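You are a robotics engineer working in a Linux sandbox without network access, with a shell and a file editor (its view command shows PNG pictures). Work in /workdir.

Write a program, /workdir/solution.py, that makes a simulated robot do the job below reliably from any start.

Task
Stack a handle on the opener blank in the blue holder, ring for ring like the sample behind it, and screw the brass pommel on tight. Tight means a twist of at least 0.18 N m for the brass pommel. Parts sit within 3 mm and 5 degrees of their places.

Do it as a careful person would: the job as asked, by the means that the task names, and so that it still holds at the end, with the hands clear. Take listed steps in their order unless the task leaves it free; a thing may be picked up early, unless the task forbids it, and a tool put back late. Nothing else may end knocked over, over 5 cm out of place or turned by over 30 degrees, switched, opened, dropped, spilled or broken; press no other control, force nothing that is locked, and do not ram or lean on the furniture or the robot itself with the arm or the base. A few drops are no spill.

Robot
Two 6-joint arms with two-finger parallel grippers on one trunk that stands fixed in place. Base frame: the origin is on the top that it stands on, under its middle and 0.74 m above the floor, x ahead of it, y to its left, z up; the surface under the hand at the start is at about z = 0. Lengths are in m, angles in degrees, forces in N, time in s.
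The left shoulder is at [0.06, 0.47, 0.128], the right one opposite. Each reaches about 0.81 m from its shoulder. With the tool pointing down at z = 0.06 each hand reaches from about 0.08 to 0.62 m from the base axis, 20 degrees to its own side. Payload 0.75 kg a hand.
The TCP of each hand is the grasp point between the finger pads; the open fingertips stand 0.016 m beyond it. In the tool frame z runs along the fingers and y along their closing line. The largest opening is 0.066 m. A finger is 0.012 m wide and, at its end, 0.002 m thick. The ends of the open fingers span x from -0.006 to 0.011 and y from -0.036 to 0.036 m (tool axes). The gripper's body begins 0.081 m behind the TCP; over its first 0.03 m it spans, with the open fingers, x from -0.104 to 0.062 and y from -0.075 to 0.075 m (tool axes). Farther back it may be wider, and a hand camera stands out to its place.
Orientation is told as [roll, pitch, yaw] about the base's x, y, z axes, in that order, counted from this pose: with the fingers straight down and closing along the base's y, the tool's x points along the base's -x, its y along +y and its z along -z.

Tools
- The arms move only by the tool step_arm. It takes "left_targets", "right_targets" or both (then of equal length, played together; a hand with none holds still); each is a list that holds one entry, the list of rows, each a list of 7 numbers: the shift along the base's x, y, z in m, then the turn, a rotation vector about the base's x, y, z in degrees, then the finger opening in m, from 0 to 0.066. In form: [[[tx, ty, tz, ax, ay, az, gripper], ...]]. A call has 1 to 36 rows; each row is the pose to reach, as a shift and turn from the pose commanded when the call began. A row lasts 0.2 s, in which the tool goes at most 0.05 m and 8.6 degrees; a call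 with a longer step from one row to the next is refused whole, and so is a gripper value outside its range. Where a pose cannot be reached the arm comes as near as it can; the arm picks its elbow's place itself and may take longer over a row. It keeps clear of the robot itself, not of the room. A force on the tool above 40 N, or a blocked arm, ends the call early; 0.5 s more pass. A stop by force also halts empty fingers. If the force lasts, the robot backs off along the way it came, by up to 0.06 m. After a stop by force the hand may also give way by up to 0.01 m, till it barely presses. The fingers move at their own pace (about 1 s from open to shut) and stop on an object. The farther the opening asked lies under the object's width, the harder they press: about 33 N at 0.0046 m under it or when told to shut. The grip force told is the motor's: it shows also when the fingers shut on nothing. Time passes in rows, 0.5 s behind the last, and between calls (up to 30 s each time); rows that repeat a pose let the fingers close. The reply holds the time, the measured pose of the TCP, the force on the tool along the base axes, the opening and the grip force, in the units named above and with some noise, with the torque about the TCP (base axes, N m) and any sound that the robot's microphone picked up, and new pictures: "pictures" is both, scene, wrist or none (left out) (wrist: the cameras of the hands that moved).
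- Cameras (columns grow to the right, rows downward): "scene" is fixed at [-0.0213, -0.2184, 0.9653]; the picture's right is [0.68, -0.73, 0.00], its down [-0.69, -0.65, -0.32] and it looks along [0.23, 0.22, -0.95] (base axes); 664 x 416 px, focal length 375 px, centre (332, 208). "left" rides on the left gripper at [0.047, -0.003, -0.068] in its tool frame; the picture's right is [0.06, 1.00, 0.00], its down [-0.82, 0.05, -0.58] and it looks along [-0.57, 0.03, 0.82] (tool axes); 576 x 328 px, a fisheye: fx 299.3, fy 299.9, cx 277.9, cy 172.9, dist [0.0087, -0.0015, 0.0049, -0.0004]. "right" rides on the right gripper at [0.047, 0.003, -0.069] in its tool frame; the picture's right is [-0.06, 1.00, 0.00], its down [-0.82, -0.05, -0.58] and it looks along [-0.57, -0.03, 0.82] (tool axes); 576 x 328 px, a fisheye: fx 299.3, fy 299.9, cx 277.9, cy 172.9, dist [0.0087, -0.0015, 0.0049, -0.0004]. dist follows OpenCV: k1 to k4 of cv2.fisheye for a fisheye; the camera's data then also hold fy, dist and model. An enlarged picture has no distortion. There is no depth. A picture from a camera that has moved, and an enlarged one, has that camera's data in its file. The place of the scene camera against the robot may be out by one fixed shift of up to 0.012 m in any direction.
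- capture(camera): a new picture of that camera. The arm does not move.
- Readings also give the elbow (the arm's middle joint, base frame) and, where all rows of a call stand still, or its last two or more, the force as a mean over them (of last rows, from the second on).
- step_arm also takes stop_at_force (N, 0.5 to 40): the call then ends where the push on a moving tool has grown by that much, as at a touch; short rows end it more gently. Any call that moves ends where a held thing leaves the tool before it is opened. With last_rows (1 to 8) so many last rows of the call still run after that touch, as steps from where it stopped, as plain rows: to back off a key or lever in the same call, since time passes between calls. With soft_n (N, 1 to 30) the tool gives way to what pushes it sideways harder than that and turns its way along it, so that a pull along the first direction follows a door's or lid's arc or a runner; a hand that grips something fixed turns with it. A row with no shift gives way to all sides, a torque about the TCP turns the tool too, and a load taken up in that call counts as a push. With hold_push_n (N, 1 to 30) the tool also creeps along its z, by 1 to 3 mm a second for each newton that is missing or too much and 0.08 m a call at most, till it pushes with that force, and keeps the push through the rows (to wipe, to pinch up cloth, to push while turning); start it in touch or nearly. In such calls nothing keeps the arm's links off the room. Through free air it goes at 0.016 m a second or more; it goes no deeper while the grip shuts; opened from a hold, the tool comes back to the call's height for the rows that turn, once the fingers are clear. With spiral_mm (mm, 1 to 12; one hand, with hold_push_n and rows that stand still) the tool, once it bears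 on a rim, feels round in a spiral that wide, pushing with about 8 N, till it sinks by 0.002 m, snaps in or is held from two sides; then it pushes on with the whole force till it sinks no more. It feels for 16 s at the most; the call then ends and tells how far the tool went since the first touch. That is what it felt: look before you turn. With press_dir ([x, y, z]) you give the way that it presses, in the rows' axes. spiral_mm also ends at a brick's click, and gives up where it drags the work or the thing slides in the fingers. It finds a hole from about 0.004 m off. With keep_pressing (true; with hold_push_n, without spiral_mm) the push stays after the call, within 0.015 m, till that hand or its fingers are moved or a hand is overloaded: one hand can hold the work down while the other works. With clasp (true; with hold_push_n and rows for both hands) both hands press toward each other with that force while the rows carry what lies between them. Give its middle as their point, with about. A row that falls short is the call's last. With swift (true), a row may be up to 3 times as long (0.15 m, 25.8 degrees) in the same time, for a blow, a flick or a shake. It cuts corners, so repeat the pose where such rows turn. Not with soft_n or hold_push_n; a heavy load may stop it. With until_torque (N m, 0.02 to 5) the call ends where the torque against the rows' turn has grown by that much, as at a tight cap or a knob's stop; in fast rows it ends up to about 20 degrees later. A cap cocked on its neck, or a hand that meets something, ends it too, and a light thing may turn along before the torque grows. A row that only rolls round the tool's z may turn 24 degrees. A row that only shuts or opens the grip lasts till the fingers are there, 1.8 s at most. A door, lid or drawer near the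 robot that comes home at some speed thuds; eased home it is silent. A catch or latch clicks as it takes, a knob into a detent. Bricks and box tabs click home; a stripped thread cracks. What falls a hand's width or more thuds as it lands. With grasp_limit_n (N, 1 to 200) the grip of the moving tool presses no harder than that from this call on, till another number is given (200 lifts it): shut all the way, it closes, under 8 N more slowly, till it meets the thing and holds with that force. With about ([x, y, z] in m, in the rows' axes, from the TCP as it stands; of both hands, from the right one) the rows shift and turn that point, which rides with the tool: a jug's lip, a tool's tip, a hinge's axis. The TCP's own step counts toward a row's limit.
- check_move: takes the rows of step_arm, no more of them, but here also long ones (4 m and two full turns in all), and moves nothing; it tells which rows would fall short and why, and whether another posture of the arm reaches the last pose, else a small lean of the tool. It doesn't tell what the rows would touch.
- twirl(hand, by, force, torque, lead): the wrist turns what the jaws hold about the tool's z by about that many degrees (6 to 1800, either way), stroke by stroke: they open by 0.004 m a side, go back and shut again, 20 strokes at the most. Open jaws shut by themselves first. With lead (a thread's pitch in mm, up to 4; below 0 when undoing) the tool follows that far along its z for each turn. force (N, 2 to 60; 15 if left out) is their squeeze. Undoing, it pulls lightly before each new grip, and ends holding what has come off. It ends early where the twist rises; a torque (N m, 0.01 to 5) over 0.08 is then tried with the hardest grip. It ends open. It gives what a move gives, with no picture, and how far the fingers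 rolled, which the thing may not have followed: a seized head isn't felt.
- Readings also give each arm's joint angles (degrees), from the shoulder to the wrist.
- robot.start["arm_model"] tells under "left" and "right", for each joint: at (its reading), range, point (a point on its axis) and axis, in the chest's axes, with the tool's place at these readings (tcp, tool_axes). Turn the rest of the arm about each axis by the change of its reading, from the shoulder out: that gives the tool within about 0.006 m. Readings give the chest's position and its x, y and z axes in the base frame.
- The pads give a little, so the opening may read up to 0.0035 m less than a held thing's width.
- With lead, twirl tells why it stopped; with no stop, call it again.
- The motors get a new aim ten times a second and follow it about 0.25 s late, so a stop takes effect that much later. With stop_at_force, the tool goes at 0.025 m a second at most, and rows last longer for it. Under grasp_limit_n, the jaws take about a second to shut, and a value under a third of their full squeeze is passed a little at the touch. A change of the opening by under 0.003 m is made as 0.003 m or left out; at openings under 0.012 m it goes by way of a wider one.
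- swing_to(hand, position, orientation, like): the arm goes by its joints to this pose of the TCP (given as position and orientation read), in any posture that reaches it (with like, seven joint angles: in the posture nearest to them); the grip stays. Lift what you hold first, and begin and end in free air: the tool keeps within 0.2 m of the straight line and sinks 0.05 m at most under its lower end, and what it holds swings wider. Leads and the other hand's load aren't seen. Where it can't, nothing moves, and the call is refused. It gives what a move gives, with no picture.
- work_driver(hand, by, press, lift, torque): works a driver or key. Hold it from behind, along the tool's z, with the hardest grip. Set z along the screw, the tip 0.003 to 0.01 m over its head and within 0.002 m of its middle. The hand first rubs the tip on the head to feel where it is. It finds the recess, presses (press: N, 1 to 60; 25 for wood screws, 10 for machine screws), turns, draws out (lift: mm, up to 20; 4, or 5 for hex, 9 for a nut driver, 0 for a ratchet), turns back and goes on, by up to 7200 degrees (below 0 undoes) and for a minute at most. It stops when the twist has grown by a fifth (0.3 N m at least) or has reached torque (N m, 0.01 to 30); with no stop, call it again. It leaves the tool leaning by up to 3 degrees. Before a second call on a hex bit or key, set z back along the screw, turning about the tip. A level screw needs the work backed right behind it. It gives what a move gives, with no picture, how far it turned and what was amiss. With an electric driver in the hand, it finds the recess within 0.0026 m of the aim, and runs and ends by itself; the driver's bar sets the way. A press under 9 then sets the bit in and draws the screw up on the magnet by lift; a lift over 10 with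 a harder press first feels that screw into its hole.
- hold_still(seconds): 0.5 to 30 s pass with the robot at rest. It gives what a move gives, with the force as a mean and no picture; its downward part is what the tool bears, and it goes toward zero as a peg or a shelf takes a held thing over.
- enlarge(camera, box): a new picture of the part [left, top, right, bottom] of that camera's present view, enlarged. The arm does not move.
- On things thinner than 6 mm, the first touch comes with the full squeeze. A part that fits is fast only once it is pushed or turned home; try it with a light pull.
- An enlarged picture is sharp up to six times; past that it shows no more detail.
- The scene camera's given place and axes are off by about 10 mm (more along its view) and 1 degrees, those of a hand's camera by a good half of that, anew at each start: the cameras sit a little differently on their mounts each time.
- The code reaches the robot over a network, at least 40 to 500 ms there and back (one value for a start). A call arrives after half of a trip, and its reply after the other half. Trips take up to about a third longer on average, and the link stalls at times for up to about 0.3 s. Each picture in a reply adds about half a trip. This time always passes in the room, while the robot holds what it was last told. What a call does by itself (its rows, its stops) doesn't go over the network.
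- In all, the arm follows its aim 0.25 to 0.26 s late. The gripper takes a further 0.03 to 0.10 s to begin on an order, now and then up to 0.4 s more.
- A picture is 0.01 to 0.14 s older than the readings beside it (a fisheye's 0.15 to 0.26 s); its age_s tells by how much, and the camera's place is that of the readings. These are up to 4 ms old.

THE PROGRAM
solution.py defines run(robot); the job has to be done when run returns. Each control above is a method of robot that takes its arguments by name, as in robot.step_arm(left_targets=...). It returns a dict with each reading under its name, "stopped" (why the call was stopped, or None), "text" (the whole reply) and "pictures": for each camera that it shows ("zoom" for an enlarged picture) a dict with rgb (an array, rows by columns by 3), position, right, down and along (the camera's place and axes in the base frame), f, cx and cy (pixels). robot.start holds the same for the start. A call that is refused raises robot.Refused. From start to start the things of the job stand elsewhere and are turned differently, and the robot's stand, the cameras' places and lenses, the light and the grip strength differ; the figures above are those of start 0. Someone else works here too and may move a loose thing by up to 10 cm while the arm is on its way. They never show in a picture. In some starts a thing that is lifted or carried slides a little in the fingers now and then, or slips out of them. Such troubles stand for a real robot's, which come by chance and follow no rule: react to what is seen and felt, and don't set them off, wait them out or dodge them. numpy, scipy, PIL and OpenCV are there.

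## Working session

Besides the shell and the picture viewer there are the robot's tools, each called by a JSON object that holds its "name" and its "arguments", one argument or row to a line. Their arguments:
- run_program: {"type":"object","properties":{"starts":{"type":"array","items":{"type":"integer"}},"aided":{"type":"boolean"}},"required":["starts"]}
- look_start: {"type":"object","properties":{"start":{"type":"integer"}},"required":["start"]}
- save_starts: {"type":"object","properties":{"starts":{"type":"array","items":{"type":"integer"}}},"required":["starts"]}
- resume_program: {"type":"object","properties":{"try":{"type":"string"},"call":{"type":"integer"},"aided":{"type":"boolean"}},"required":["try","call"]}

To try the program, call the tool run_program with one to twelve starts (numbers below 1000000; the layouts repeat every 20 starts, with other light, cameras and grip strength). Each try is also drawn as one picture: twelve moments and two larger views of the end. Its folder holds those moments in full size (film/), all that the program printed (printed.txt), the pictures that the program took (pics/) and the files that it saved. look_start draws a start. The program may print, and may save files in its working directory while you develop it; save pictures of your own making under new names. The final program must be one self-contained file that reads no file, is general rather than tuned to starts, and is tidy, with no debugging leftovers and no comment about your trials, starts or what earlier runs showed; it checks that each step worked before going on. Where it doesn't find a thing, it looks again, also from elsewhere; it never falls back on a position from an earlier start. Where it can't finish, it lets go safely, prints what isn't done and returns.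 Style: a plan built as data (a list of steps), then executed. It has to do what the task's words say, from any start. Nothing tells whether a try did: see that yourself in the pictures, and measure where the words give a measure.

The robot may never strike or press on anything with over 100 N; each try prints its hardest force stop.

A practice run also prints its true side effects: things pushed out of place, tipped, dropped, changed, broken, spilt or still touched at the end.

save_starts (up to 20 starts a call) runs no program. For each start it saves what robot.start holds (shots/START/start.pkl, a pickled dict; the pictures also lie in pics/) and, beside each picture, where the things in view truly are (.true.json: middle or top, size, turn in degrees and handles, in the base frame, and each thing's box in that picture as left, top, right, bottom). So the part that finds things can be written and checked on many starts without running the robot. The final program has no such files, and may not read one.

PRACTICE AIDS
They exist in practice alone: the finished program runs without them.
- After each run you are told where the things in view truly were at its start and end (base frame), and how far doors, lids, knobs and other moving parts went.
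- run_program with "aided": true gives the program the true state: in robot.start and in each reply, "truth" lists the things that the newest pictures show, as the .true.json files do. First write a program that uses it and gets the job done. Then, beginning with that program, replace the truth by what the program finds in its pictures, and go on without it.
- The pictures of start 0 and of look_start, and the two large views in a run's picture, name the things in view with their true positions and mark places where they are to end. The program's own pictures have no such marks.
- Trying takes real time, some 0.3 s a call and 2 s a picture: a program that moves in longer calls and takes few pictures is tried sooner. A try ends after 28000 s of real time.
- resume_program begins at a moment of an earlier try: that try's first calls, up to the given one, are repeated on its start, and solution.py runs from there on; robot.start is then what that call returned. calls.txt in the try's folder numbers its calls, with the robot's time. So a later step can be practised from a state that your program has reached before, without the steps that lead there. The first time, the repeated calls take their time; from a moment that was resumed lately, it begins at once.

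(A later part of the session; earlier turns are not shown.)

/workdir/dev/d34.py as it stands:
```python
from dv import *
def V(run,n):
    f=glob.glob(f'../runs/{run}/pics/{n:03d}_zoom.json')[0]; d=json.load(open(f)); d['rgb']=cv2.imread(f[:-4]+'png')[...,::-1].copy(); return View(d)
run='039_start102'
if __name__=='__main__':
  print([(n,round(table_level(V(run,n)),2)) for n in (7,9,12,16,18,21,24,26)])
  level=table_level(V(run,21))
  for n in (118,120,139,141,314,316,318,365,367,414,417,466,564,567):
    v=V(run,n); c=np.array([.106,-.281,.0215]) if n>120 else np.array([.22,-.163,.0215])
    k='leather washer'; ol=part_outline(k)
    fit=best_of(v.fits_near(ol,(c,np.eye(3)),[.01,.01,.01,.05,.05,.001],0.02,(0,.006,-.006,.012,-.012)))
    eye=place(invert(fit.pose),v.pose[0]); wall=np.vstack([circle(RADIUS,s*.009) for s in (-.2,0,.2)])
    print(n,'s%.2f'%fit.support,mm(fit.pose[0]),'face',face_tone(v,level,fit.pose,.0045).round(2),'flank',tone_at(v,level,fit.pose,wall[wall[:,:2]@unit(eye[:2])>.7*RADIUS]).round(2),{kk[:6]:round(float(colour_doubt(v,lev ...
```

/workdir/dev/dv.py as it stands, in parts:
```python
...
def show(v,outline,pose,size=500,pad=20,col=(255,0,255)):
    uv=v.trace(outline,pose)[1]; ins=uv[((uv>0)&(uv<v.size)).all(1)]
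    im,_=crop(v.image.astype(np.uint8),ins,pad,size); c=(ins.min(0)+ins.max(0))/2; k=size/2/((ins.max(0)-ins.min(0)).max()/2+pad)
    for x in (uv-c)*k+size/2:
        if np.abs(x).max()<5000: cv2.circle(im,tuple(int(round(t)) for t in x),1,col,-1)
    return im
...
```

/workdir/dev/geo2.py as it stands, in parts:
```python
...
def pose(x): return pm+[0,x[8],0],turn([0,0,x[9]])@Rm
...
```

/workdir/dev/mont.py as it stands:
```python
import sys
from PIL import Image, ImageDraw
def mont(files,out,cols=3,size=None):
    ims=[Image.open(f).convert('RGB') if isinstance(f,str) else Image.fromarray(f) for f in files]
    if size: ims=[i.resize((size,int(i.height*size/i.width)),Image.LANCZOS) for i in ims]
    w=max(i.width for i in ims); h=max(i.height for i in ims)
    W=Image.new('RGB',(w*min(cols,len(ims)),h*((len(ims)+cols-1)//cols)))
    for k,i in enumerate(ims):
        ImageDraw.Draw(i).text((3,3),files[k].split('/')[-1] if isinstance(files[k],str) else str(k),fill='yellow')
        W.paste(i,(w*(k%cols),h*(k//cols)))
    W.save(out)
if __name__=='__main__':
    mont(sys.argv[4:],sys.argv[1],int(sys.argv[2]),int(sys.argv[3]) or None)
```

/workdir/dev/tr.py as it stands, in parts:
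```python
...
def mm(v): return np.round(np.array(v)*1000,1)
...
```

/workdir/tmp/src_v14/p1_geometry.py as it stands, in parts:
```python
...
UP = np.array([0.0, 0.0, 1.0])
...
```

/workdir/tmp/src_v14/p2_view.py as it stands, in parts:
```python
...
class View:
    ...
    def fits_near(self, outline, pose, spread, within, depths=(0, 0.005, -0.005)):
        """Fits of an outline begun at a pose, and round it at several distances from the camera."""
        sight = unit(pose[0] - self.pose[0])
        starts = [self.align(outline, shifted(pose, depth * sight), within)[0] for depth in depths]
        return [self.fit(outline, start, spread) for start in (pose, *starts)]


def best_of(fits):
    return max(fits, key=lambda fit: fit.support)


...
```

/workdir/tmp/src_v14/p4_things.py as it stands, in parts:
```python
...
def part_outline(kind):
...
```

```bash
cd /workdir; cat src/p9*.py
```

```text
# ---------------------------------------------------------------- taking parts up

RING_TILTS = (20, 26, 32, 38, 45, 54, 63)
ANY_TILTS = (0, -20, -40, -55, *RING_TILTS, 130, -130)
RING_TURNS = (0, 15, -15, 30, -30, 50, -50, 90, -90)
POMMEL_TURNS = (145, 130, 115, 90, 60, 30, 0, -45, -90)
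BACK_OFF = 0.035
# Leaning farther than this, the gripper's body would reach the table before the fingers.
MOST_LEAN = np.radians(39)


@dataclass
class Grasp:
    cost: float
    arm: Arm
    part: Part
    pose: tuple
    opening: float
    tilts: tuple

    @property
    def hover(self):
        return shifted(self.pose, -BACK_OFF * self.pose[1][:, 2])


@lru_cache
def holds(kind, tilt):
    """Ways to have a part between the pads with the tool tilted against its axis: cost, and its middle."""
    half = HEIGHT[kind] / 2
    flank = np.linspace(-half, 0.001 if kind == POMMEL else half, 21)
    ways = []
    for across, deep in product((0.004, 0.007) if tilt else (0.0015,), np.arange(0.003, 0.0225, 0.001)):
        x, z = across - flank * np.sin(np.radians(tilt)), deep - flank * np.cos(np.radians(tilt))
        low, high, _ = finger_section(FINGERTIP - z)
        touch = ((z < FINGERTIP) & (x > low) & (x < high)).mean() * np.ptp(flank)
        overhang = (FINGERTIP - deep) * np.cos(np.radians(tilt)) - half
        if touch > 0.0028 and overhang < (0.006 if tilt else -0.002):
            cost = (2 * (1 - touch / np.ptp(flank)) + 60 * max(0, overhang - 0.002)
                    + 0.3 * (across > 0.005) + max(0, abs(tilt) - RING_TILTS[0]) / 12)
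            ways.append((cost, np.array([across, 0, deep])))
    return ways


def upright(load, yaw):
    """The tool's attitude, at this heading, that stands a held part upright."""
    axes = attitude(yaw, 0)
    return swing(axes @ load.axis, UP) @ axes


def underside(load):
    return load.pose[0] - load.axis * HEIGHT[load.kind] / 2


def is_square(load):
    """Whether a held part can be turned on the rod, if it has to be, by rolling the tool."""
    return load.kind != POMMEL or degrees_between(load.axis, -UP) < 4


def carrying(load, axes, point):
    """The tool's pose that has the middle of the held part's underside at this point."""
    return point - axes @ underside(load), axes


def resting(load, yaw):
    """The tool's pose that has the held part touch the table at the origin, as nearly upright as can be."""
    lean = turn_of(swing(attitude(yaw, 0) @ load.axis, UP))
    axes = turn(unit(lean) * min(norm(lean), MOST_LEAN)) @ attitude(yaw, 0)
    return Part(load.kind, (ORIGIN[0], axes @ load.pose[1])).half_height * UP - axes @ load.pose[0], axes


class Hands(Survey):
    """Takes parts up and sets them down."""

    def __init__(self, robot):
        super().__init__(robot)
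        self.failed_grasps = []
        self.misses = 0

    def failed_attitudes(self, part):
        return [grasp.pose[1] for grasp in self.failed_grasps if norm(grasp.part.pose[0] - part.pose[0]) < 0.02]

    def rod_end(self, arm):
        """Where the rod's end is by this arm's reckoning."""
        return self.bench.tip if arm.rod_drift is None else self.bench.tip + arm.rod_drift

    def rod_approach(self, arm, load, elbows=(50, 38, 24)):
        """The heading at which an arm best brings a load to the rod, and where it hovers to see both; or None."""
        obstacles, tip = self.bench.obstacles(), self.rod_end(arm)
        turns = POMMEL_TURNS if load.kind == POMMEL else RING_TURNS
        turns = turns[self.misses % 3:] + turns[:self.misses % 3]
        above, margin = (0.027, 0.028) if arm.rod_drift is None else (0.017, 0.023)
        for elbow, turned in product(np.radians(elbows), turns):
            yaw = arm.bearing(tip) + turned
            axes = upright(load, yaw)
            eye = axes @ (arm.mount[0] - underside(load))
            aside = max(0, margin - above * (norm(eye[:2]) - RADIUS) / max(eye[2], 0.01))
            hover = carrying(load, axes, tip + above * UP - aside * unit(eye * [1, 1, 0]))
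            q = np.array([arm.linkage.inverse(pose) for pose in (hover, carrying(load, axes, tip + 0.004 * UP))])
            in_reach = arm.can_take(q).all() and q[:, 2].min() > elbow
            if in_reach and clearance(arm.body(q[0], 0.03), obstacles)[0] > 0.008:
                return yaw, hover
        return None

    def rod_tilts(self, kind):
        """For each arm, the tilts of the tool with which it can bring such a part to the rod, with reach to spare."""
        for elbow in (52, 42, 30, 24):
            tilts = {arm: [tilt for tilt in ((0,) if kind == POMMEL else RING_TILTS) if self.rod_approach(
                arm, Part(kind, (np.array([0.002, 0, 0.01]), attitude(0, tilt).T)), [elbow])] for arm in self.arms}
            if any(tilts.values()):
                return tilts
        raise Setback(f"neither hand can bring a {kind} to the rod")

    def best_grasp(self, arm, part, tilts):
        """The cheapest grasp of a part that the arm can take without touching anything else, or None."""
        centre = part.pose[0]
        first_yaw = arm.bearing(centre) if part.level else heading(part.axis)
        axes = [part.axis] if part.level or part.kind == POMMEL else [part.axis, -part.axis]
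        options, failures = [], self.failed_attitudes(part)
        for axis, yaw, tilt in product(axes, first_yaw + np.arange(0, 360, 12), tilts):
            frame = swing(UP, axis) @ attitude(yaw, tilt)
            awkward = abs((heading(-frame[:, 0]) - arm.bearing(centre) + 180) % 360 - 180) / 100
            awkward += 1.5 * sum(np.sum(frame * failed) > 2.8 for failed in failures)
            if frame[2, 2] < -0.5:
                options += [(cost + awkward + dearer, centre - frame @ middle, frame, opening)
                            for cost, middle in holds(part.kind, tilt)
                            for dearer, opening in ((0, 0.042), (0.4, 0.034))]
        options.sort(key=lambda option: option[0])
        obstacles, best = self.bench.obstacles(without=part), None
        for first in range(0, len(options), 120):
            if best is not None and best.cost < options[first][0] + 0.1:
                break
            costs, positions, frames, openings = map(np.array, zip(*options[first:first + 120]))
            q, q_mid, q_hover = (arm.linkage.inverse((positions - back * frames[..., 2], frames))
                                 for back in (0, 0.012, BACK_OFF))
            for opening in np.unique(openings):
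                rows = np.flatnonzero((openings == opening) & arm.can_take(q) & arm.can_take(q_hover))
                if len(rows):
                    room = np.min([clearance(arm.body(at[rows], gap), obstacles) - spare for at, gap, spare in (
                        (q, opening, 0), (q, 2 * RADIUS, 0), (q_mid, opening, 0), (q_hover, opening, 0.004))], axis=0)
                    total = np.where(room > 0, costs[rows] + 500 * np.maximum(0, 0.0033 - room), np.inf)
                    k = rows[total.argmin()]
                    if total.min() < (np.inf if best is None else best.cost):
                        best = Grasp(total.min(), arm, part, (positions[k], frames[k]), opening, tilts)
        return best

    def choose(self, parts, tilts):
        """The best grasp of any of these parts, with the tilts that each arm may use; or None."""
        best = None
        for arm, part in sorted(product(filter(tilts.get, self.arms), parts), key=lambda pair: self.detour(*pair)):
            if best is None or self.detour(arm, part) + 0.5 < best[0]:
                grasp = self.best_grasp(arm, part, tilts[arm])
                if grasp is not None and (best is None or grasp.cost + self.detour(arm, part) < best[0]):
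                    best = grasp.cost + self.detour(arm, part), grasp

    def detour(self, arm, part):
        """What speaks against this arm's taking this part, other than the grasp itself."""
        far = max(0, norm(part.pose[0] - arm.told.shoulder) - 0.4)
        return 10 * far + 0.5 * arm.parked + 0.1 * max(0, part.doubt[part.kind]) + len(self.failed_attitudes(part))

    def next_grasp(self, kind, rod_tilts):
        """A grasp that suits the rod, or else any. A stray part comes first, as it may lie on another."""
        if kind in self.last_seen or not self.bench.parts_of(kind):
            self.search(kind, thorough=not self.bench.parts_of(kind))
        parts = self.bench.parts_of(kind)
        for among in ([part for part in parts if part.strayed and len(self.failed_attitudes(part)) < 3], parts):
            grasp = (self.choose([part for part in among if part.level or kind != POMMEL], rod_tilts)
                     or self.choose(among, dict.fromkeys(self.arms, ANY_TILTS)))
            if grasp is not None:
                self.vain_searches = 0
                return grasp
        self.bench.parts = [part for part in self.bench.parts if part.kind != kind]
        self.vain_searches += 1
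        raise (Setback if self.vain_searches < 5 else Impasse)(f"no {kind} is found within reach")

    def recognise(self, arm, view, part):
        """A part as it lies in a close picture, or one of its kind close by; or None, noting what is there instead."""
        kind, centre, others = part.kind, part.pose[0], []
        spots = Overhead(view, arm.level, np.r_[centre[:2], part.top], 0.05).spot_parts() if part.level else []
        for spot in sorted(spots, key=lambda spot: norm(spot - centre))[:3]:
            other = identify(view, arm.level, spot, self.bench)
            if other is not None and other.kind == kind:
                pose = confirm_level(view, other)
                if pose is None:
                    return find_any_way_up(view, arm.level, kind, other.pose[0], 0.016)
                return replace(other, pose=pose)
            if other is not None and norm(other.pose[0] - centre) < 0.02:
                others.append(other)
        found = find_stray(view, arm.level, kind, centre, centre)
        for other in others:
            same_place = found is not None and norm(other.pose[0] - found.pose[0]) < 0.012
            if same_place and other.doubt[other.kind] < found.doubt[kind] - 3:
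                found = None
            if found is None or not same_place:
                self.bench.note(other)
        return found

    def inspect(self, arm, part):
        """Look at a part from close by; return it as it lies, and learn how far the arm is out there."""
        bench, kind = self.bench, part.kind
        view = arm.look(part.pose[0], 105)
        bench.cover(view, place(invert(view.pose), part.pose[0])[2] - RADIUS)
        bench.parts.remove(part)
        found = self.recognise(arm, view, part)
        if found is None:
            self.last_seen[kind] = part.pose[0]
            raise Setback(f"the {kind} isn't where it was")
        if not found.level:
            lowest = found.half_height + arm.drift[2]
            found.pose = on_sight(view, found.pose[0], max(found.pose[0][2], lowest)), found.pose[1]
        drift = found.pose[0] - part.pose[0]
        if not (found.level and part.level and norm(drift) < 0.017):
            rise = found.pose[0][2] - bench.resting_height(kind, found.pose[0])
            drift = rise * UP if found.level and abs(rise) < 0.005 else arm.drift * UP
        found.pose, found.strayed, arm.drift = shifted(found.pose, -drift), part.strayed, drift
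        bench.parts = [other for other in bench.parts
                       if other.kind != kind or norm(other.pose[0] - found.pose[0]) > 0.015]
        bench.parts.append(found)
        return found

    def hover(self, grasp):
        """Bring the hand over a part, and return the grasp that suits it as it is seen to lie from there."""
        arm, part = grasp.arm, grasp.part
        for _ in range(4):
            self.travel(arm, arm.linkage.inverse(grasp.hover), grasp.opening)
            part = self.inspect(arm, part)
            grasp = self.best_grasp(arm, part, grasp.tilts)
            if grasp is None:
                raise Setback(f"the {part.kind} can't be reached as it lies")
            grasp.pose = shifted(grasp.pose, arm.drift)
            change = difference(grasp.hover, arm.tool)
            if norm(change[:3]) < 0.016 and norm(change[3:]) < np.radians(15):
                return grasp
        raise Setback(f"the {part.kind} doesn't keep its place")

    def pick(self, planned):
        """Take a part up, after a close look at it."""
        self.failed_grasps.append(planned)
        self.failed_grasps[-1] = grasp = self.hover(planned)
        arm, part = grasp.arm, grasp.part
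        seen = shifted(part.pose, arm.drift)
        middle, near = place(invert(grasp.pose), seen[0]), shifted(grasp.pose, 0.002 * UP)
        arm.opening, self.last_seen[part.kind] = grasp.opening, part.pose[0]
        self.bench.parts.remove(part)
        try:
            arm.slide(shifted(grasp.pose, -0.018 * grasp.pose[1][:, 2]), near, step=0.009)
            if not arm.settle(near, middle, 0.0015, 0.0012):
                raise Setback(f"the fingers didn't get down to the {part.kind}")
            arm.steer(grasp.pose, middle)
            arm.jaws(0)
            if not 0.021 < arm.gap < 0.028:
                raise Setback(f"the fingers didn't close on the {part.kind}")
        except Setback:
            arm.jaws(grasp.opening)
            arm.slide(grasp.hover)
            raise
        position, axes = compose(invert(arm.tool), seen)
        axis = axes[:, 2] * (1 if part.kind == POMMEL else -np.sign(axes[2, 2]))
        arm.load = Part(part.kind, (position * [1, 0, 1], swing(UP, unit(axis * [1, 0, 1]))), part.doubt)
        arm.slide(shifted(arm.tool, 0.03 * UP), step=0.01)
        del self.last_seen[part.kind], self.failed_grasps[-1]

    def free_place(self, arm, takers):
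        """The tool's pose that rests the held part on a free piece of table within these arms' reach."""
        obstacles, load = self.bench.obstacles(), arm.load
        points = self.bench.holder[0] + lattice(np.arange(-0.26, 0.27, 0.02), np.arange(-0.3, 0.31, 0.02), [0])
        room = clearance((points[:, None] + 0.002 * UP, np.zeros(1)), obstacles[1:])
        reaches = [np.linalg.norm(points - one.told.shoulder, axis=1) for one in (arm, *takers)]
        away = np.linalg.norm((points - arm.tool[0])[:, :2], axis=1)
        costs = outside(np.array(reaches), 0.3, 0.42).max(0) + 0.05 * away - 3 * room.clip(max=0.06)
        for point, turned in product(points[np.argsort(costs)[:30]], (0, 40, -40)):
            pose = shifted(resting(load, arm.bearing(point) + turned), point)
            q = np.array([arm.linkage.inverse(shifted(pose, height * UP)) for height in (0.005, 0.03)])
            if arm.can_take(q).all() and clearance(arm.body(q, 0.042), obstacles[1:]).min() > 0.012:
                return pose
        raise Setback(f"there is no free place for the {load.kind}")

    def set_down(self, arm, takers=()):
        """Put the held part on the table, as nearly upright as the hand can."""
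        pose, load = self.free_place(arm, takers), arm.load
        overhang = max(0, -place(pose, finger_points(arm.gap, 1))[:, 2].min())
        touch = shifted(pose, (overhang + arm.drift[2]) * UP)
        self.travel(arm, arm.linkage.inverse(shifted(touch, 0.03 * UP)))
        with suppress(Halt):
            arm.slide(shifted(touch, 0.006 * UP), step=0.008)
            arm.slide(shifted(touch, -0.002 * UP), step=0.003)
        x, y, _ = place(arm.tool, load.pose[0])
        axes = pose[1] @ load.pose[1]
        lies = standing(x, y, z=HEIGHT[load.kind] / 2) if axes[2, 2] > 0.7 else (np.array([x, y, RADIUS]), axes)
        self.bench.parts.append(Part(load.kind, lies, load.doubt, strayed=True))
        arm.load = None
        arm.jaws(0.042)
        arm.slide(shifted(arm.tool, -BACK_OFF * arm.tool[1][:, 2]))

    def fetch(self, kind):
        """Return an arm that holds such a part in a way that it can be put on the rod."""
        for arm in self.arms:
            if arm.load is not None:
                if arm.load.kind == kind and self.fit_for_rod(arm):
                    return arm
                self.set_down(arm)
        tilts = self.rod_tilts(kind)
        taker = next(filter(tilts.get, self.nearest_arms(self.bench.tip)))
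        for _ in range(3):
            grasp = self.next_grasp(kind, tilts)
            self.pick(grasp)
            if grasp.tilts is not ANY_TILTS:
                return grasp.arm
            self.set_down(grasp.arm, [taker])
        raise Setback(f"the {kind} can't be taken for the rod")

    def fit_for_rod(self, arm):
        return is_square(arm.load) and self.misses % 4 != 3 and self.rod_approach(arm, arm.load) is not None
```

```bash
cd /workdir; cat src/pa*.py; cat src/p0*.py
```

```text
# ---------------------------------------------------------------- building the handle

# Twists in N m; the doubt covers the friction and the noise in the wrist's reading.
SEATING_TWIST, TIGHT, TWIST_DOUBT, SPARE_TWIST, AMPLE_TWIST = 0.1, 0.18, 0.06, 0.02, 0.28
PITCH, MOST_TURNS = 0.001, 6
FIRM_GAP, AJAR = 0.0235, 0.04
POMMEL_IN_HAND = np.array([0.0018, 0, 0.0098])


class Job(Hands):
    """The steps of the job."""

    def __init__(self, robot):
        super().__init__(robot)
        self.pattern = ()
        self.screwer = self.pommel = None
        self.seated = False
        self.loose_places, self.twists = [], []

    def read_sample(self):
        """Place the sample from afar, then read its rings from different sides until two readings agree."""
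        bench, readings = self.bench, []
        for distance, turned in ((0.36, 0), *((0.26, turned) for turned in (0, 25, -25, 45, -45))):
            arm, view = self.face(bench.sample[0], lambda arm: heading(bench.sample[1][:, 0]) + turned, distance)
            pose = view and self.sight(arm, view, SAMPLE, bench.sample)
            if pose is not None:
                bench.sample, bench.sample_doubt = pose, 0
                kinds = read_handle(view, pose, bench.stock)
                if kinds and kinds in readings:
                    self.pattern = kinds
                    return
                readings.append(kinds)
        if not readings:
            bench.sample = self.find_anew(SAMPLE, bench.sample)
        raise Setback("the sample can't be read")

    def measure_load(self, arm, view, trusted=False):
        """Find how the part now lies in the fingers; a trusted pose yields only to one that fits far better."""
        outline, expected = part_outline(arm.load.kind), compose(arm.tool, arm.load.pose)
        edges, best = edges_of(arm.load.kind, view), None
        for pitch, depth in product((0, 0.2, -0.2, 0.45, -0.45), (0, 0.004, -0.004)):
            start = nudged(expected, np.r_[depth * unit(expected[0] - view.pose[0]), pitch * arm.tool[1][:, 1]])
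            fit = edges.fit(outline, edges.align(outline, start, 0.008)[0], [0.003] * 3 + [0.1] * 3)
            if best is None or fit.support > best.support + 0.02:
                best = fit
            if best.support > 0.7:
                break
        if best.support < 0.45:
            raise Setback(f"the {arm.load.kind} doesn't show in the fingers")
        if arm.load.kind == POMMEL:
            square = best.pose[0], arm.tool[1] @ TOOL_DOWN
            fit = best_of(edges.fits_near(outline, square, [0.003] * 3 + [0.001] * 3, 0.003, (0.002, -0.002)))
            if fit.support > best.support - 0.07 or degrees_between(best.pose[1][:, 2], square[1][:, 2]) < 7:
                best = fit
        if trusted:
            known = edges.fit(outline, expected, [0.0002] * 3 + [0.005] * 3)
            best = known if known.support > best.support - 0.2 else best
        arm.load = replace(arm.load, pose=compose(invert(arm.tool), best.pose))
        view.cover(place(best.pose, outline(place(invert(best.pose), view.pose[0]))[0]), 2)

    def measure_tip(self, arm, view):
        """Find the rod's end; the blank has some play in its holder."""
        outline, expected = tip_outline(ROD_TOP - self.bench.stack_top), (self.rod_end(arm), np.eye(3))

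        def merit(fit):
            return fit.support * min(1, fit.seen + 0.55)

        fits = view.fits_near(outline, expected, UPRIGHT_SPREAD, 0.012, (0, 0.005, -0.005, 0.01, -0.01))
        likeliest = max(fits, key=merit).pose
        for rise in np.arange(-0.012, 0.021, 0.004):
            fits += view.fits_near(outline, shifted(likeliest, rise * UP), UPRIGHT_SPREAD, 0.002, [0])
        fit = max(fits, key=merit)
        arm.rod_drift = fit.pose[0] - self.bench.tip
        if fit.support < 0.72 or fit.seen < 0.9 or norm(arm.rod_drift) > 0.022:
            arm.rod_drift = None
            raise Setback("the rod's end doesn't show")

    def line_up(self, arm):
        """Bring the held part just over the rod's end; return the tool's attitude there."""
        for look in range(3):
            approach = self.rod_approach(arm, arm.load)
            if approach is None:
                raise Setback(f"the {arm.load.kind} can't be brought to the rod as it is held")
            yaw, hover = approach
            change = difference(hover, arm.tool)
            if look and norm(change[:3]) < 0.016 and norm(change[3:]) < np.radians(10):
                break
            self.travel(arm, arm.linkage.inverse(hover), hold=2)
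            view = arm.look((self.rod_end(arm) + place(arm.tool, arm.load.pose[0])) / 2, 100)
            self.measure_load(arm, view)
            self.measure_tip(arm, view)
        if not is_square(arm.load):
            raise Setback("the pommel has turned in the fingers")
        axes = upright(arm.load, yaw)
        near = carrying(arm.load, axes, self.rod_end(arm) + 0.0045 * UP)
        arm.slide(shifted(near, 0.005 * UP), near, step=0.007)
        if not arm.settle(near, underside(arm.load), 0.0007, 0.002):
            raise Setback(f"the {arm.load.kind} doesn't come to rest over the rod")
        return axes

    def enter(self, arm, depth):
        """Put the held part's hole over the rod's end, this deep."""
        self.misses += 1
        axes, load, tip = self.line_up(arm), arm.load, self.rod_end(arm)
        entered = carrying(load, axes, tip - depth * UP)
        try:
            arm.slide(entered, step=0.004)
            if arm.miss(entered, underside(load))[2] > depth - 0.004:
                arm.steer(entered, underside(load))
            self.measure_load(arm, arm.look(place(arm.tool, load.pose[0]), 90), trusted=True)
            sunk = (tip - place(arm.tool, underside(arm.load)))[2]
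            if sunk < 0.0025 or degrees_between(load.axis, arm.load.axis) > 9:
                raise Setback(f"the {load.kind} caught on the rod's end")
        except Setback:
            arm.slide(shifted(arm.tool, 0.025 * UP), step=0.008)
            raise
        self.misses = 0

    def lower(self, arm):
        """Guide the ring down the rod as far as the fingers may go, let it go and return a picture of the stack."""
        bench, load, axes = self.bench, arm.load, arm.tool[1]
        points = bench.holder[0] + np.arange(bench.stack_top + 0.002, ROD_TOP - 0.006, 0.001)[:, None] * UP
        q = arm.linkage.inverse((points - axes @ underside(load), np.tile(axes, (len(points), 1, 1))))
        barred = ~arm.can_take(q) | (clearance(arm.body(q, 0.022), bench.obstacles()) < 0.002)
        arm.load = None
        if not barred[-1:].all():
            with suppress(Halt):
                lowest = points[np.flatnonzero(barred).max(initial=-1) + 1]
                arm.slide(carrying(load, axes, lowest + arm.rod_drift), step=0.011)
        arm.jaws(AJAR)
        view = arm.look(bench.holder[0] + arm.rod_drift + (bench.stack_top + HEIGHT[load.kind]) * UP, 90)
        arm.slide(shifted(arm.tool, 0.035 * unit(axes[:, 0] * [1, 1, 0]) + 0.012 * UP), step=0.02)
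        return view

    def view_handle(self, turned):
        """A picture of the handle from the side, with its pose taken from the holder, and its light; or None twice."""
        holder = self.bench.holder
        arm, view = self.face(holder[0], lambda arm: arm.bearing(holder[0]) + turned)
        pose = view and self.sight(arm, view, HOLDER, holder)
        if pose is None:
            return None, None
        view.pose = shifted(view.pose, holder[0] - pose[0])
        return view, arm.level

    def has_landed(self, kind):
        """Whether a ring that left the fingers at the rod lies on the stack."""
        bench = self.bench
        if kind not in self.last_seen or norm((self.last_seen[kind] - bench.tip)[:2]) > 0.04:
            return False
        views = (self.view_handle(turned) for turned in (0, 40, -40))
        return any(tops_stack(view, level, kind, bench) for view, level in views if view)

    def stack(self, kind):
        """Put a ring on the rod and see that it lies on the stack."""
        bench = self.bench
        if not self.has_landed(kind):
            arm = self.fetch(kind)
            self.enter(arm, 0.006)
            self.last_seen[kind] = bench.tip
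            view = self.lower(arm)
            if not tops_stack(view, arm.level, kind, bench, arm.rod_drift):
                raise Setback(f"the {kind} doesn't show on the stack")
        del self.last_seen[kind]
        bench.stacked.append(kind)

    def roll_range(self, arm):
        """The last joint's angles between which the hand can turn on the spot."""
        angles = np.radians(np.arange(-165, 166, 15))
        q = np.c_[np.tile(arm.q[:5], (len(angles), 1)), angles]
        obstacles = self.bench.obstacles()
        room = clearance(arm.body(q, AJAR), obstacles[obstacles[:, -1] > 0.21])
        barred = angles[room < min(0.02, np.median(room))]
        return barred[barred < arm.q[5]].max(initial=-np.pi) + 0.3, barred[barred > arm.q[5]].min(initial=np.pi) - 0.3

    def find_pommel(self, arm):
        """Find the pommel on the rod, between or below the open fingers; tell whether it is there."""
        outline, expected = part_outline(POMMEL), (self.pommel, np.eye(3))
        for attempt in range(2):
            if attempt:
                arm.slide(shifted(arm.tool, 0.008 * UP), step=0.004)
            view = arm.look(self.pommel, 90)
            fits = view.yellowness.fits_near(outline, expected, [0.005, 0.005, 0.002] + [0.001] * 3, 0.012,
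                                             (0, 0.002, -0.002, 0.005, -0.005, 0.009, -0.009, 0.013, -0.013))
            fit = max(fits, key=lambda fit: fit.support - min(0.15, 30 * abs(fit.pose[0][2] - self.pommel[2])))
            if fit.support > 0.5 and has_face_of(view, arm.level, POMMEL, fit.pose):
                self.pommel = fit.pose[0]
                return True
        return False

    def grip_pommel(self, arm):
        """Centre the open hand on the pommel and grip."""
        axes = attitude(heading(-arm.tool[1][:, 0]), 0)
        arm.opening = AJAR
        if not arm.settle((self.pommel - axes @ POMMEL_IN_HAND, axes), POMMEL_IN_HAND, 0.0011, 0.0011):
            raise Setback("the hand doesn't come to rest round the pommel")
        arm.jaws(0)
        if not FIRM_GAP < arm.gap < 0.028:
            self.wind_back(arm)
            raise Setback("the fingers didn't close on the pommel")

    def wind_back(self, arm):
        """Let the pommel go and turn the hand back, after a miss to other flutes; tell whether the pommel is there."""
        arm.jaws(AJAR)
        arm.roll(self.roll_range(arm)[0] + np.radians(10) * (self.misses % 3) - arm.q[5], 23)
        return self.find_pommel(arm)

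    def stroke(self, arm):
        """Turn the gripped pommel as far as the wrist goes or till it seats; return by how many turns."""
        start = arm.q[5]
        try:
            arm.roll(np.clip(self.roll_range(arm)[1] - start, 0, np.radians(320)), 9, until_torque=SEATING_TWIST)
            self.seated = arm.gap < FIRM_GAP
        except Halt:
            self.seated = True
        turns = (arm.q[5] - start) / (2 * np.pi)
        self.pommel = self.pommel - PITCH * turns * UP
        return turns

    def return_to_pommel(self):
        """Whether the pommel that was let go at the rod is on it after all; if so, the open hand goes round it."""
        arm = self.screwer
        approach = arm and self.rod_approach(arm, Part(POMMEL, (POMMEL_IN_HAND, TOOL_DOWN)))
        if not approach or any(one.load for one in self.arms):
            return False
        self.travel(arm, arm.linkage.inverse(shifted(approach[1], 0.008 * UP)), AJAR, hold=2)
        self.pommel, axes = self.rod_end(arm) + 0.003 * UP, arm.tool[1]
        if not self.find_pommel(arm):
            return False
        round_it = self.pommel - axes @ POMMEL_IN_HAND, axes
        arm.slide(shifted(round_it, 0.02 * UP), round_it, step=0.007)
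        return self.wind_back(arm)

    def start_pommel(self):
        """Set the pommel on the rod, start it on its thread and see that it stays there."""
        if self.return_to_pommel():
            return
        arm = self.fetch(POMMEL)
        self.enter(arm, 0.007)
        self.pommel, self.last_seen[POMMEL] = place(arm.tool, arm.load.pose[0]), self.bench.tip
        self.screwer, arm.load = arm, None
        self.stroke(arm)
        if not self.wind_back(arm):
            self.withdraw(arm)
            raise Setback("the pommel doesn't show on the rod")

    def run_down(self):
        """Turn the pommel, stroke by stroke, till it seats."""
        arm, turns = self.screwer, 0
        while not self.seated:
            if turns > MOST_TURNS:
                raise Setback("the pommel doesn't seat")
            self.loose_places.append(self.pommel)
            self.grip_pommel(arm)
            turns += max(0.15, self.stroke(arm))
            self.wind_back(arm)

    def tighten(self):
        """Turn the seated pommel on in small steps, till the twist is ample or the fingers begin to slip.

        The first grips are asked for some twist to spare.
        """
        self.run_down()
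        arm, felt = self.screwer, [0.0]
        self.grip_pommel(arm)
        with suppress(Halt):
            while len(felt) < 15 and max(felt) - 0.05 < felt[-1] < AMPLE_TWIST and arm.gap > FIRM_GAP:
                before = arm.twist
                arm.roll(np.radians(3), 4)
                felt.append((before + arm.twist) / 2)
        self.twists.append(max(felt))
        if max(self.twists) < TIGHT + TWIST_DOUBT + SPARE_TWIST * (len(self.twists) < 3):
            self.seated, self.misses = max(felt) > SEATING_TWIST, self.misses + 1
            self.wind_back(arm)
            raise Setback(f"the twist rose to only {max(felt):.2f} N m")

    def straighten(self):
        """See that the twist hasn't left the blank wedged aslant in its holder, or stand it up."""
        arm = self.screwer
        if not self.wind_back(arm):
            raise Setback("the pommel doesn't show on the rod")
        lean = (self.pommel - np.median(self.loose_places or [self.rod_end(arm)], axis=0)) * [1, 1, 0]
        if norm(lean) > 0.002:
            self.grip_pommel(arm)
            self.pommel = self.pommel - lean - 0.001 * UP
            arm.slide((self.pommel - arm.tool[1] @ POMMEL_IN_HAND, arm.tool[1]), step=0.002)
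            raise Setback(f"the handle leant by {1000 * norm(lean):.0f} mm")
        self.withdraw(arm)

    def compare(self):
        """See from the side that the handle reads like the sample."""
        views, stock = (self.view_handle(turned)[0] for turned in (0, 40, -40)), [*self.bench.stock, POMMEL]
        if not any(read_handle(view, self.bench.holder, stock) == self.pattern for view in views if view):
            raise Setback("the handle doesn't look like the sample")

    def withdraw(self, arm):
        """Open a hand and lift it off whatever it was round."""
        arm.jaws(max(AJAR, arm.opening))
        arm.slide(shifted(arm.tool, 0.025 * UP))

    def clear_hands(self):
        """Set down what the hands may still hold, and park them."""
        for arm in sorted(self.arms, key=lambda arm: arm.parked):
            if arm.load is not None:
                self.set_down(arm)
            elif arm is self.screwer and norm(arm.tool[0] - self.rod_end(arm)) < 0.03:
                self.withdraw(arm)
            self.park(arm)

    def recover(self):
        """Take stock after a setback."""
        for arm in self.arms:
            if arm.load is not None and arm.gap < 0.02:
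                self.last_seen[arm.load.kind] = arm.tool[0]
                arm.load = None


# ---------------------------------------------------------------- the plan

@dataclass(frozen=True)
class Step:
    aim: str
    action: object
    arguments: tuple = ()
    attempts: int = 3


def looking_plan(job):
    return [
        Step("check the hand cameras", job.seat_cameras),
        Step("find the boards, the holder and the sample", job.find_fixtures),
        Step("look over the left board", job.survey_with, ("left",)),
        Step("look over the right board", job.survey_with, ("right",)),
        Step("read the sample", job.read_sample),
    ]


def building_plan(job):
    rings = job.pattern[:-1]
    return [
        *(Step(f"stack ring {number} ({kind})", job.stack, (kind,), 20) for number, kind in enumerate(rings, 1)),
        Step("start the pommel on the rod", job.start_pommel, attempts=20),
        Step("screw the pommel down", job.run_down, attempts=5),
        Step("tighten the pommel", job.tighten, attempts=8),
        Step("leave the handle upright", job.straighten, attempts=4),
        Step("compare the handle with the sample", job.compare, attempts=2),
    ]


def attempt(job, step):
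    """Try a step as often as it takes and may; tell whether it is done."""
    for _ in range(step.attempts):
        try:
            step.action(*step.arguments)
            return True
        except (Setback, job.robot.Refused, ValueError, cv2.error) as setback:
            print(f"{step.aim}: {setback}")
            job.recover()
            if isinstance(setback, Impasse):
                break
    return False


def execute(job, plan):
    """Do the steps in their order; return the aims of those left undone."""
    return [step.aim for step in dropwhile(lambda step: attempt(job, step), plan)]


def run(robot):
    job = Job(robot)
    undone = execute(job, looking_plan(job))
    if undone:
        undone += ["stack the rings", "screw the pommel on"]
    else:
        undone = execute(job, building_plan(job))
    undone += execute(job, [Step("clear the hands", job.clear_hands)])
    if undone:
        print("Not done: " + "; ".join(undone))
    else:
        print(f"The handle is stacked and its pommel is tight; the wrist read {max(job.twists):.2f} N m.")
"""Stack the opener's handle like the sample and screw the pommel on.

Lengths are in metres and, unless a name says degrees, angles in radians.
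A pose is a pair of a position and a rotation matrix, in the base frame.
"""
from collections import Counter
from contextlib import suppress
from copy import copy
from dataclasses import dataclass, field, replace
from functools import cached_property, lru_cache
from itertools import dropwhile, product

import cv2
import numpy as np
from scipy.optimize import least_squares
from scipy.spatial.transform import Rotation
```

```bash
cd /workdir/dev; export OMP_NUM_THREADS=1; cat dv.py; echo ----; cat ri.py; echo ----; ls ../tmp/sets | head -50; python d34.py; cat ../runs/039_start102/printed.txt
```

```text
import sys,pickle,glob,json,time
sys.path.insert(0,'/workdir/dev')
from mont import mont
for f in sorted(glob.glob('/workdir/src/p*.py')): exec(compile(open(f).read(),f,'exec'))
np.set_printoptions(precision=4,suppress=True,linewidth=220)
def load(run):
    log=pickle.load(open(sorted(glob.glob(f'/workdir/runs/{run}*/log.pkl'),key=len)[0],'rb'))
    for n,k,r in log:
        for p in (r.get('pictures') or {}).values():
            if 'png' in p: p['rgb']=cv2.imdecode(p.pop('png'),1)
    return log
class End(BaseException): pass
class Replay:
    class Refused(Exception): pass
    def __init__(s,log): s.log=log; s.start=log[0][2]; s.i=0
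    def __getattr__(s,n):
        def f(**k):
            s.i+=1
            if s.i>=len(s.log) or s.log[s.i][0]!=n: raise End(f'{s.i} {n}')
            if 'refused' in s.log[s.i][2]: raise s.Refused(s.log[s.i][2]['refused'])
            return s.log[s.i][2]
        return f
def pics(log): return [(i,c,p) for i,(n,k,r) in enumerate(log) for c,p in (r.get('pictures') or {}).items()]
def start(s): return pickle.load(open(f'/workdir/shots/{s}/start.pkl','rb'))
def truth(s):
    T={}
    for f in glob.glob(f'/workdir/shots/{s}/pics/*.true.json'):
        d=json.load(open(f)); d=d if isinstance(d,list) else d.get('things',d)
        for t in d: T[(t['name'],tuple(t['centre']))]=t
    return list(T.values())
def draw(v,uv,col=(255,0,255),scale=1,im=None):
    im=cv2.resize(v.image.astype(np.uint8),None,fx=scale,fy=scale,interpolation=cv2.INTER_CUBIC) if im is None else im
    for x in uv:
        if np.abs(x).max()<5000: cv2.circle(im,tuple(int(k) for k in np.round((x+.5)*scale-.5)),1 if scale>1 else 0,col,-1)
    return im
def crop(im,uv,pad=20,size=500):
    c=(uv.min(0)+uv.max(0))/2; h=(uv.max(0)-uv.min(0)).max()/2+pad; k=size/2/h
    M=np.array([[k,0,size/2-k*c[0]],[0,k,size/2-k*c[1]]]); return cv2.warpAffine(im,M,(size,size),flags=cv2.INTER_CUBIC),uv*k+M[:,2]
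def show(v,outline,pose,size=500,pad=20,col=(255,0,255)):
    uv=v.trace(outline,pose)[1]; ins=uv[((uv>0)&(uv<v.size)).all(1)]
    im,_=crop(v.image.astype(np.uint8),ins,pad,size); c=(ins.min(0)+ins.max(0))/2; k=size/2/((ins.max(0)-ins.min(0)).max()/2+pad)
    for x in (uv-c)*k+size/2:
        if np.abs(x).max()<5000: cv2.circle(im,tuple(int(round(t)) for t in x),1,col,-1)
    return im
def fitdims(D,model,x,sig,reaches=(6,6,4,4,3,3,2,2,2)):
    """D: list of [view,pose,spread,arg]; model(x,eye,arg)->outline ; joint refinement"""
    x=np.array(x,float); x0=x.copy(); P0=[d[1] for d in D]; n=len(x)
    for reach in reaches:
        rows=[];rhs=[];W=[]
        for k,(v,pose,sp,arg) in enumerate(D):
            ol=lambda e,x=x:model(x,e,arg); off,uv,nr=v.trace(ol,pose); d,w=v.edges(uv,nr,reach)
            J=np.zeros((len(d),n+6*len(D))); g=((v.project(pose[0]+off+1e-5*np.eye(3)[:,None])-uv)*nr).sum(2).T/1e-5
            J[:,n+6*k:n+6*k+6]=np.c_[g,np.cross(off,g)]
            for i in range(n):
                for e in (1e-7,-1e-7):
                    o2=v.trace(lambda ey:model(x+np.eye(n)[i]*e,ey,arg),pose)[0]
                    if len(o2)==len(off): J[:,i]=((o2-off)*g).sum(1)/e; break
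            rows.append(J);rhs.append(d);W.append(w)
        J=np.vstack(rows);d=np.concatenate(rhs);w=np.concatenate(W)
        S=np.diag(1/np.concatenate([np.ones(n)*sig]+[dd[2] for dd in D])**2); e0=np.concatenate([x0-x]+[difference(p,dd[1]) for p,dd in zip(P0,D)]); t=np.zeros(J.shape[1])
        for _ in range(5):
            r=d-J@t; ww=w/(1+(3*r/reach)**2)**2; H=J.T@(J*ww[:,None])+S; t=np.linalg.solve(H,J.T@(ww*d)+S@e0)
        x=x+t[:n]
        for k,dd in enumerate(D): dd[1]=nudged(dd[1],t[n+6*k:n+6*k+6])
    print('dims',x*1000,'\n  sd',np.sqrt(np.diag(np.linalg.inv(H)))[:n]*1000,'med',np.median(np.abs(r[w>0])))
    return x
def mkview(d):
    v=View(dict(rgb=cv2.imdecode(d['png'],1),f=d['focal'][0],fy=d['focal'][1],cx=d['centre'][0],cy=d['centre'][1],right=[1,0,0],down=[0,1,0],along=[0,0,1],position=[0,0,0]),d['pose'])
    v.covered[:]=cv2.imdecode(d['covered'],0); return v
def mkbench(d):
    b=Bench([np.array([.06,.47,.128]),np.array([.06,-.47,.128])]); b.boards=list(d['boards']); b.holder=d['holder']; b.sample=d['sample']; b.stacked=list(d['stacked']); b.parts=[Part(k,p,dict(x)) for k,p,x in d['parts']]; return b
def cases(name,runs='*'):
    for f in sorted(glob.glob(f'/workdir/tmp/sets/{runs}.pkl')):
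        for d in pickle.load(open(f,'rb')):
            if d['name']==name: yield d
def mm(v): return np.round(np.array(v)*1000,1)
----
"""regression of inspect"""
from dv import *
class A: pass
sel=sys.argv[1] if sys.argv[1:] else '*'
ims=[];n=0;t0=time.time()
for d in cases('inspect',sel):
    v=mkview(d['view']); b=mkbench(d['bench']); H=Hands.__new__(Hands); H.bench=b; H.last_seen={}; H.failed_grasps=[]
    part=min(b.parts,key=lambda p:norm(p.pose[0]-d['pose'][0]))
    a=A(); a.level=d['level']; a.drift=d['drift']; a.look=lambda *x:v
    try: r=H.inspect(a,part); out=shifted(r.pose,a.drift)
    except Setback: out=None
    o=d['out']; n+=1
    if (out is None)!=(o is None) or out is not None and (norm(out[0]-o[0])>.0012 or degrees_between(out[1][:,2],o[1][:,2])>3) or d['kind']==POMMEL:
        f=lambda x:None if x is None else '%s t%.0f'%(mm(x[0]),degrees_between(x[1][:,2],UP))
        print(len(ims),d['run'],d['i'],d['kind'],'old',f(o),'new',f(out))
        ims.append(show(v,part_outline(d['kind']),out or o or d['pose'],250,40))
print(n,time.time()-t0)
mont(ims,'/workdir/tmp/m.png',6)
----
018_start1.pkl
018_start3.pkl
026_start20.pkl
026_start24.pkl
026_start27.pkl
026_start34.pkl
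027_start2.pkl
027_start5.pkl
028_start22.pkl
028_start25.pkl
028_start26.pkl
028_start28.pkl
029_start29.pkl
029_start31.pkl
029_start32.pkl
030_start33.pkl
030_start35.pkl
030_start50.pkl
030_start51.pkl
031_start36.pkl
031_start53.pkl
031_start55.pkl
031_start70.pkl
032_start37.pkl
032_start38.pkl
032_start39.pkl
032_start49.pkl
032_start52.pkl
034_start40.pkl
034_start41.pkl
034_start42.pkl
034_start43.pkl
034_start44.pkl
034_start45.pkl
034_start46.pkl
034_start47.pkl
034_start48.pkl
034_start54.pkl
034_start58.pkl
034_start71.pkl
036_start21.pkl
036_start23.pkl
036_start41.pkl
036_start43.pkl
036_start59.pkl
036_start60.pkl
[(7, 4.48), (9, 4.54), (12, 4.51), (16, 4.45), (18, 4.5), (21, 4.42), (24, 4.42), (26, 4.41)]
118 s0.91 [ 221.6 -165.2   19.1] face [23.17  0.8   0.15] flank [21.49  0.75  0.14] {'leathe': 2.5, 'copper': 2.1, 'red sp': 39.0}
120 s0.92 [ 218.7 -161.3   22.1] face [22.24  0.75  0.24] flank [22.66  0.84 -0.35] {'leathe': 0.0, 'copper': 6.3, 'red sp': 36.5}
139 s0.93 [ 101.8 -279.4   21.2] face [21.97  0.73  0.35] flank [23.25  0.8  -0.21] {'leathe': 0.3, 'copper': 3.3, 'red sp': 37.1}
141 s0.92 [ 107.3 -286.9   17.1] face [22.65  0.77  0.34] flank [21.8   0.74  0.25] {'leathe': 6.3, 'copper': 0.3, 'red sp': 40.5}
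314 s0.90 [  98.5 -283.1   19.3] face [21.58  0.71  0.44] flank [21.6   0.67  0.29] {'leathe': 10.7, 'copper': 0.0, 'red sp': 33.4}
316 s0.93 [ 105.8 -284.7   17.5] face [22.53  0.77  0.37] flank [22.6   0.76  0.2 ] {'leathe': 4.3, 'copper': 0.1, 'red sp': 41.0}
318 s0.92 [ 108.8 -289.5   17.1] face [23.07  0.77  0.43] flank [22.1   0.72  0.43] {'leathe': 17.8, 'copper': 0.0, 'red sp': 40.1}
365 s0.91 [  98.9 -283.2   19.2] face [21.76  0.71  0.39] flank [22.25  0.67  0.26] {'leathe': 7.4, 'copper': 0.0, 'red sp': 35.9}
367 s0.92 [ 108.7 -289.7   17.1] face [23.08  0.76  0.46] flank [21.73  0.72  0.45] {'leathe': 18.5, 'copper': 0.0, 'red sp': 39.3}
414 s0.92 [ 100.1 -278.5   23.2] face [20.63  0.63  0.45] flank [22.26  0.85 -0.56] {'leathe': 2.3, 'copper': 5.5, 'red sp': 29.4}
417 s0.92 [ 108.3 -292.4   18.2] face [23.18  0.77  0.39] flank [23.49  0.74  0.35] {'leathe': 13.4, 'copper': 0.0, 'red sp': 41.0}
466 s0.93 [ 108.4 -292.4   17.9] face [22.87  0.77  0.43] flank [22.42  0.73  0.38] {'leathe': 16.3, 'copper': 0.0, 'red sp': 41.0}
564 s0.89 [  98.2 -280.6   23.8] face [18.99  0.5   0.48] flank [20.19  0.84 -0.73] {'leathe': 3.5, 'copper': 12.9, 'red sp': 19.3}
567 s0.92 [ 105.6 -293.1   19.3] face [22.29  0.74  0.41] flank [22.13  0.76  0.04] {'leathe': 1.4, 'copper': 0.9, 'red sp': 40.6}
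stack ring 6 (leather washer): the leather washer isn't where it was
stack ring 11 (leather washer): no leather washer is found within reach
stack ring 11 (leather washer): the leather washer isn't where it was
stack ring 11 (leather washer): no leather washer is found within reach
stack ring 11 (leather washer): the leather washer isn't where it was
stack ring 11 (leather washer): no leather washer is found within reach
stack ring 11 (leather washer): the leather washer isn't where it was
stack ring 11 (leather washer): no leather washer is found within reach
stack ring 11 (leather washer): the leather washer isn't where it was
stack ring 11 (leather washer): no leather washer is found within reach
stack ring 11 (leather washer): no leather washer is found within reach
The handle is stacked and its pommel is tight; the wrist read 0.26 N m.
```

```bash
cd /workdir/dev; export OMP_NUM_THREADS=1; cat collect.py; cat > d35.py <<'E'
from d34 import *
ims=[]
for n in (118,141,314,318,367,417,564,567):
    v=V(run,n); c=np.array([.106,-.281,.0215]) if n>120 else np.array([.22,-.163,.0215])
    out=[]
    for k in ('leather washer','copper ring'):
        ol=part_outline(k)
        fit=best_of(v.fits_near(ol,(c-(0.002*UP if k[0]=='c' else 0),np.eye(3)),[.01,.01,.01,.05,.05,.001],0.02,(0,.006,-.006,.012,-.012)))
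        out.append('%s s%.2f wh%.2f %s'%(k[:6],fit.support,fit.weaker_half,mm(fit.pose[0])))
        ims.append(show(v,ol,fit.pose,300,25))
    print(n,out)
mont(ims,'/workdir/tmp/m.png',4)
E
python d35.py
```

```text
"""collect.py RUN... : store the inputs of the perception calls in tmp/sets/RUN.pkl"""
from tr import *
import copy,os
os.makedirs('/workdir/tmp/sets',exist_ok=True)
def slim(v): return dict(png=cv2.imencode('.png',v.image.astype(np.uint8))[1],focal=v.focal,centre=v.centre,pose=v.pose,covered=cv2.imencode('.png',v.covered)[1])
def bench(b): return dict(boards=list(b.boards),holder=b.holder,sample=b.sample,stacked=list(b.stacked),parts=[(p.kind,p.pose,dict(p.doubt)) for p in b.parts])
for run in sys.argv[1:]:
    D=[]
    def hook(M,P):
        last={}
        wrap(M.Arm,'look',lambda r,s,arm,*x:last.update(v=slim(r),i=M.R.i))
        def rec(name,**k): D.append(dict(name=name,run=run,i=M.R.i,**k)); return D[-1]
        f0=M.Job.inspect
        def insp(J,arm,part):
            d=dict(kind=part.kind,pose=part.pose,level=arm.level,bench=bench(J.bench),drift=arm.drift,out=None)
            try: r=f0(J,arm,part); d['out']=(shifted(r.pose,arm.drift)); return r
            finally: rec('inspect',view=last['v'],**d)
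        M.Job.inspect=insp
        f1=M.Job.measure_tip
        def tip(J,arm,v):
            d=dict(view=slim(v),tip=J.rod_end(arm),bench=bench(J.bench),side=arm.side,first=arm.rod_drift is None,level=arm.level,out=None)
            try: f1(J,arm,v); d['out']=J.rod_end(arm)
            finally: rec('tip',**d)
        M.Job.measure_tip=tip
        f2=M.Job.measure_load
        def ld(J,arm,v,**k):
            d=dict(view=slim(v),kind=arm.load.kind,pose=arm.load.pose,tool=arm.tool,level=arm.level,out=None)
            try: f2(J,arm,v,**k); d['out']=arm.load.pose
            finally: rec('load',**d)
        M.Job.measure_load=ld
        wrap(M.Job,'note_parts',None,lambda J,arm,v,pt,sought=None:rec('note',view=slim(v),point=pt,sought=sought,level=arm.level,bench=bench(J.bench)))
        wrap(M,'tops_stack',lambda r,s,v,level,kind,top,*x:rec('tops',view=slim(v),level=level,kind=kind,top=top if isinstance(top,np.ndarray) else top.holder[0]+top.stack_top*UP+(x[0] if x else 0),out=r,stacked=list(M.job.bench.stacked),holder=M.job.bench.holder,side=not x and not isinstance(top,np.ndarray) or isinstance(top,np.ndarray) and norm(v.pose[0]-top)>.17))
        wrap(M,'read_handle',lambda r,s,v,pose,*x:rec('handle',view=slim(v),pose=pose,out=r))
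        if hasattr(M.Job,'find_pommel'): wrap(M.Job,'find_pommel',lambda r,s,J,arm:rec('pommel',view=last['v'],pose=s,out=J.pommel,level=arm.level),lambda J,arm:J.pommel)
    with contextlib.redirect_stdout(io.StringIO()): trace(run,9999,9999,level=0,hook=hook)
    pickle.dump(D,open(f'/workdir/tmp/sets/{run}.pkl','wb')); print(run,len(D))
118 ['leathe s0.91 wh0.88 [ 221.6 -165.2   19.1]', 'copper s0.85 wh0.79 [ 221.7 -165.2   21.1]']
141 ['leathe s0.92 wh0.90 [ 107.3 -286.9   17.1]', 'copper s0.85 wh0.79 [ 107.4 -286.8   19.1]']
314 ['leathe s0.90 wh0.85 [  98.5 -283.1   19.3]', 'copper s0.82 wh0.77 [  98.5 -283.2   21.6]']
318 ['leathe s0.92 wh0.89 [ 108.8 -289.5   17.1]', 'copper s0.86 wh0.81 [ 108.9 -289.4   19.1]']
367 ['leathe s0.92 wh0.89 [ 108.7 -289.7   17.1]', 'copper s0.85 wh0.81 [ 108.8 -289.6   19.1]']
417 ['leathe s0.92 wh0.91 [ 108.3 -292.4   18.2]', 'copper s0.86 wh0.79 [ 108.4 -292.3   20.2]']
564 ['leathe s0.89 wh0.85 [  98.2 -280.6   23.8]', 'copper s0.83 wh0.75 [  98.3 -280.6   25.8]']
567 ['leathe s0.92 wh0.90 [ 105.6 -293.1   19.3]', 'copper s0.85 wh0.79 [ 105.7 -293.1   21.3]']
```

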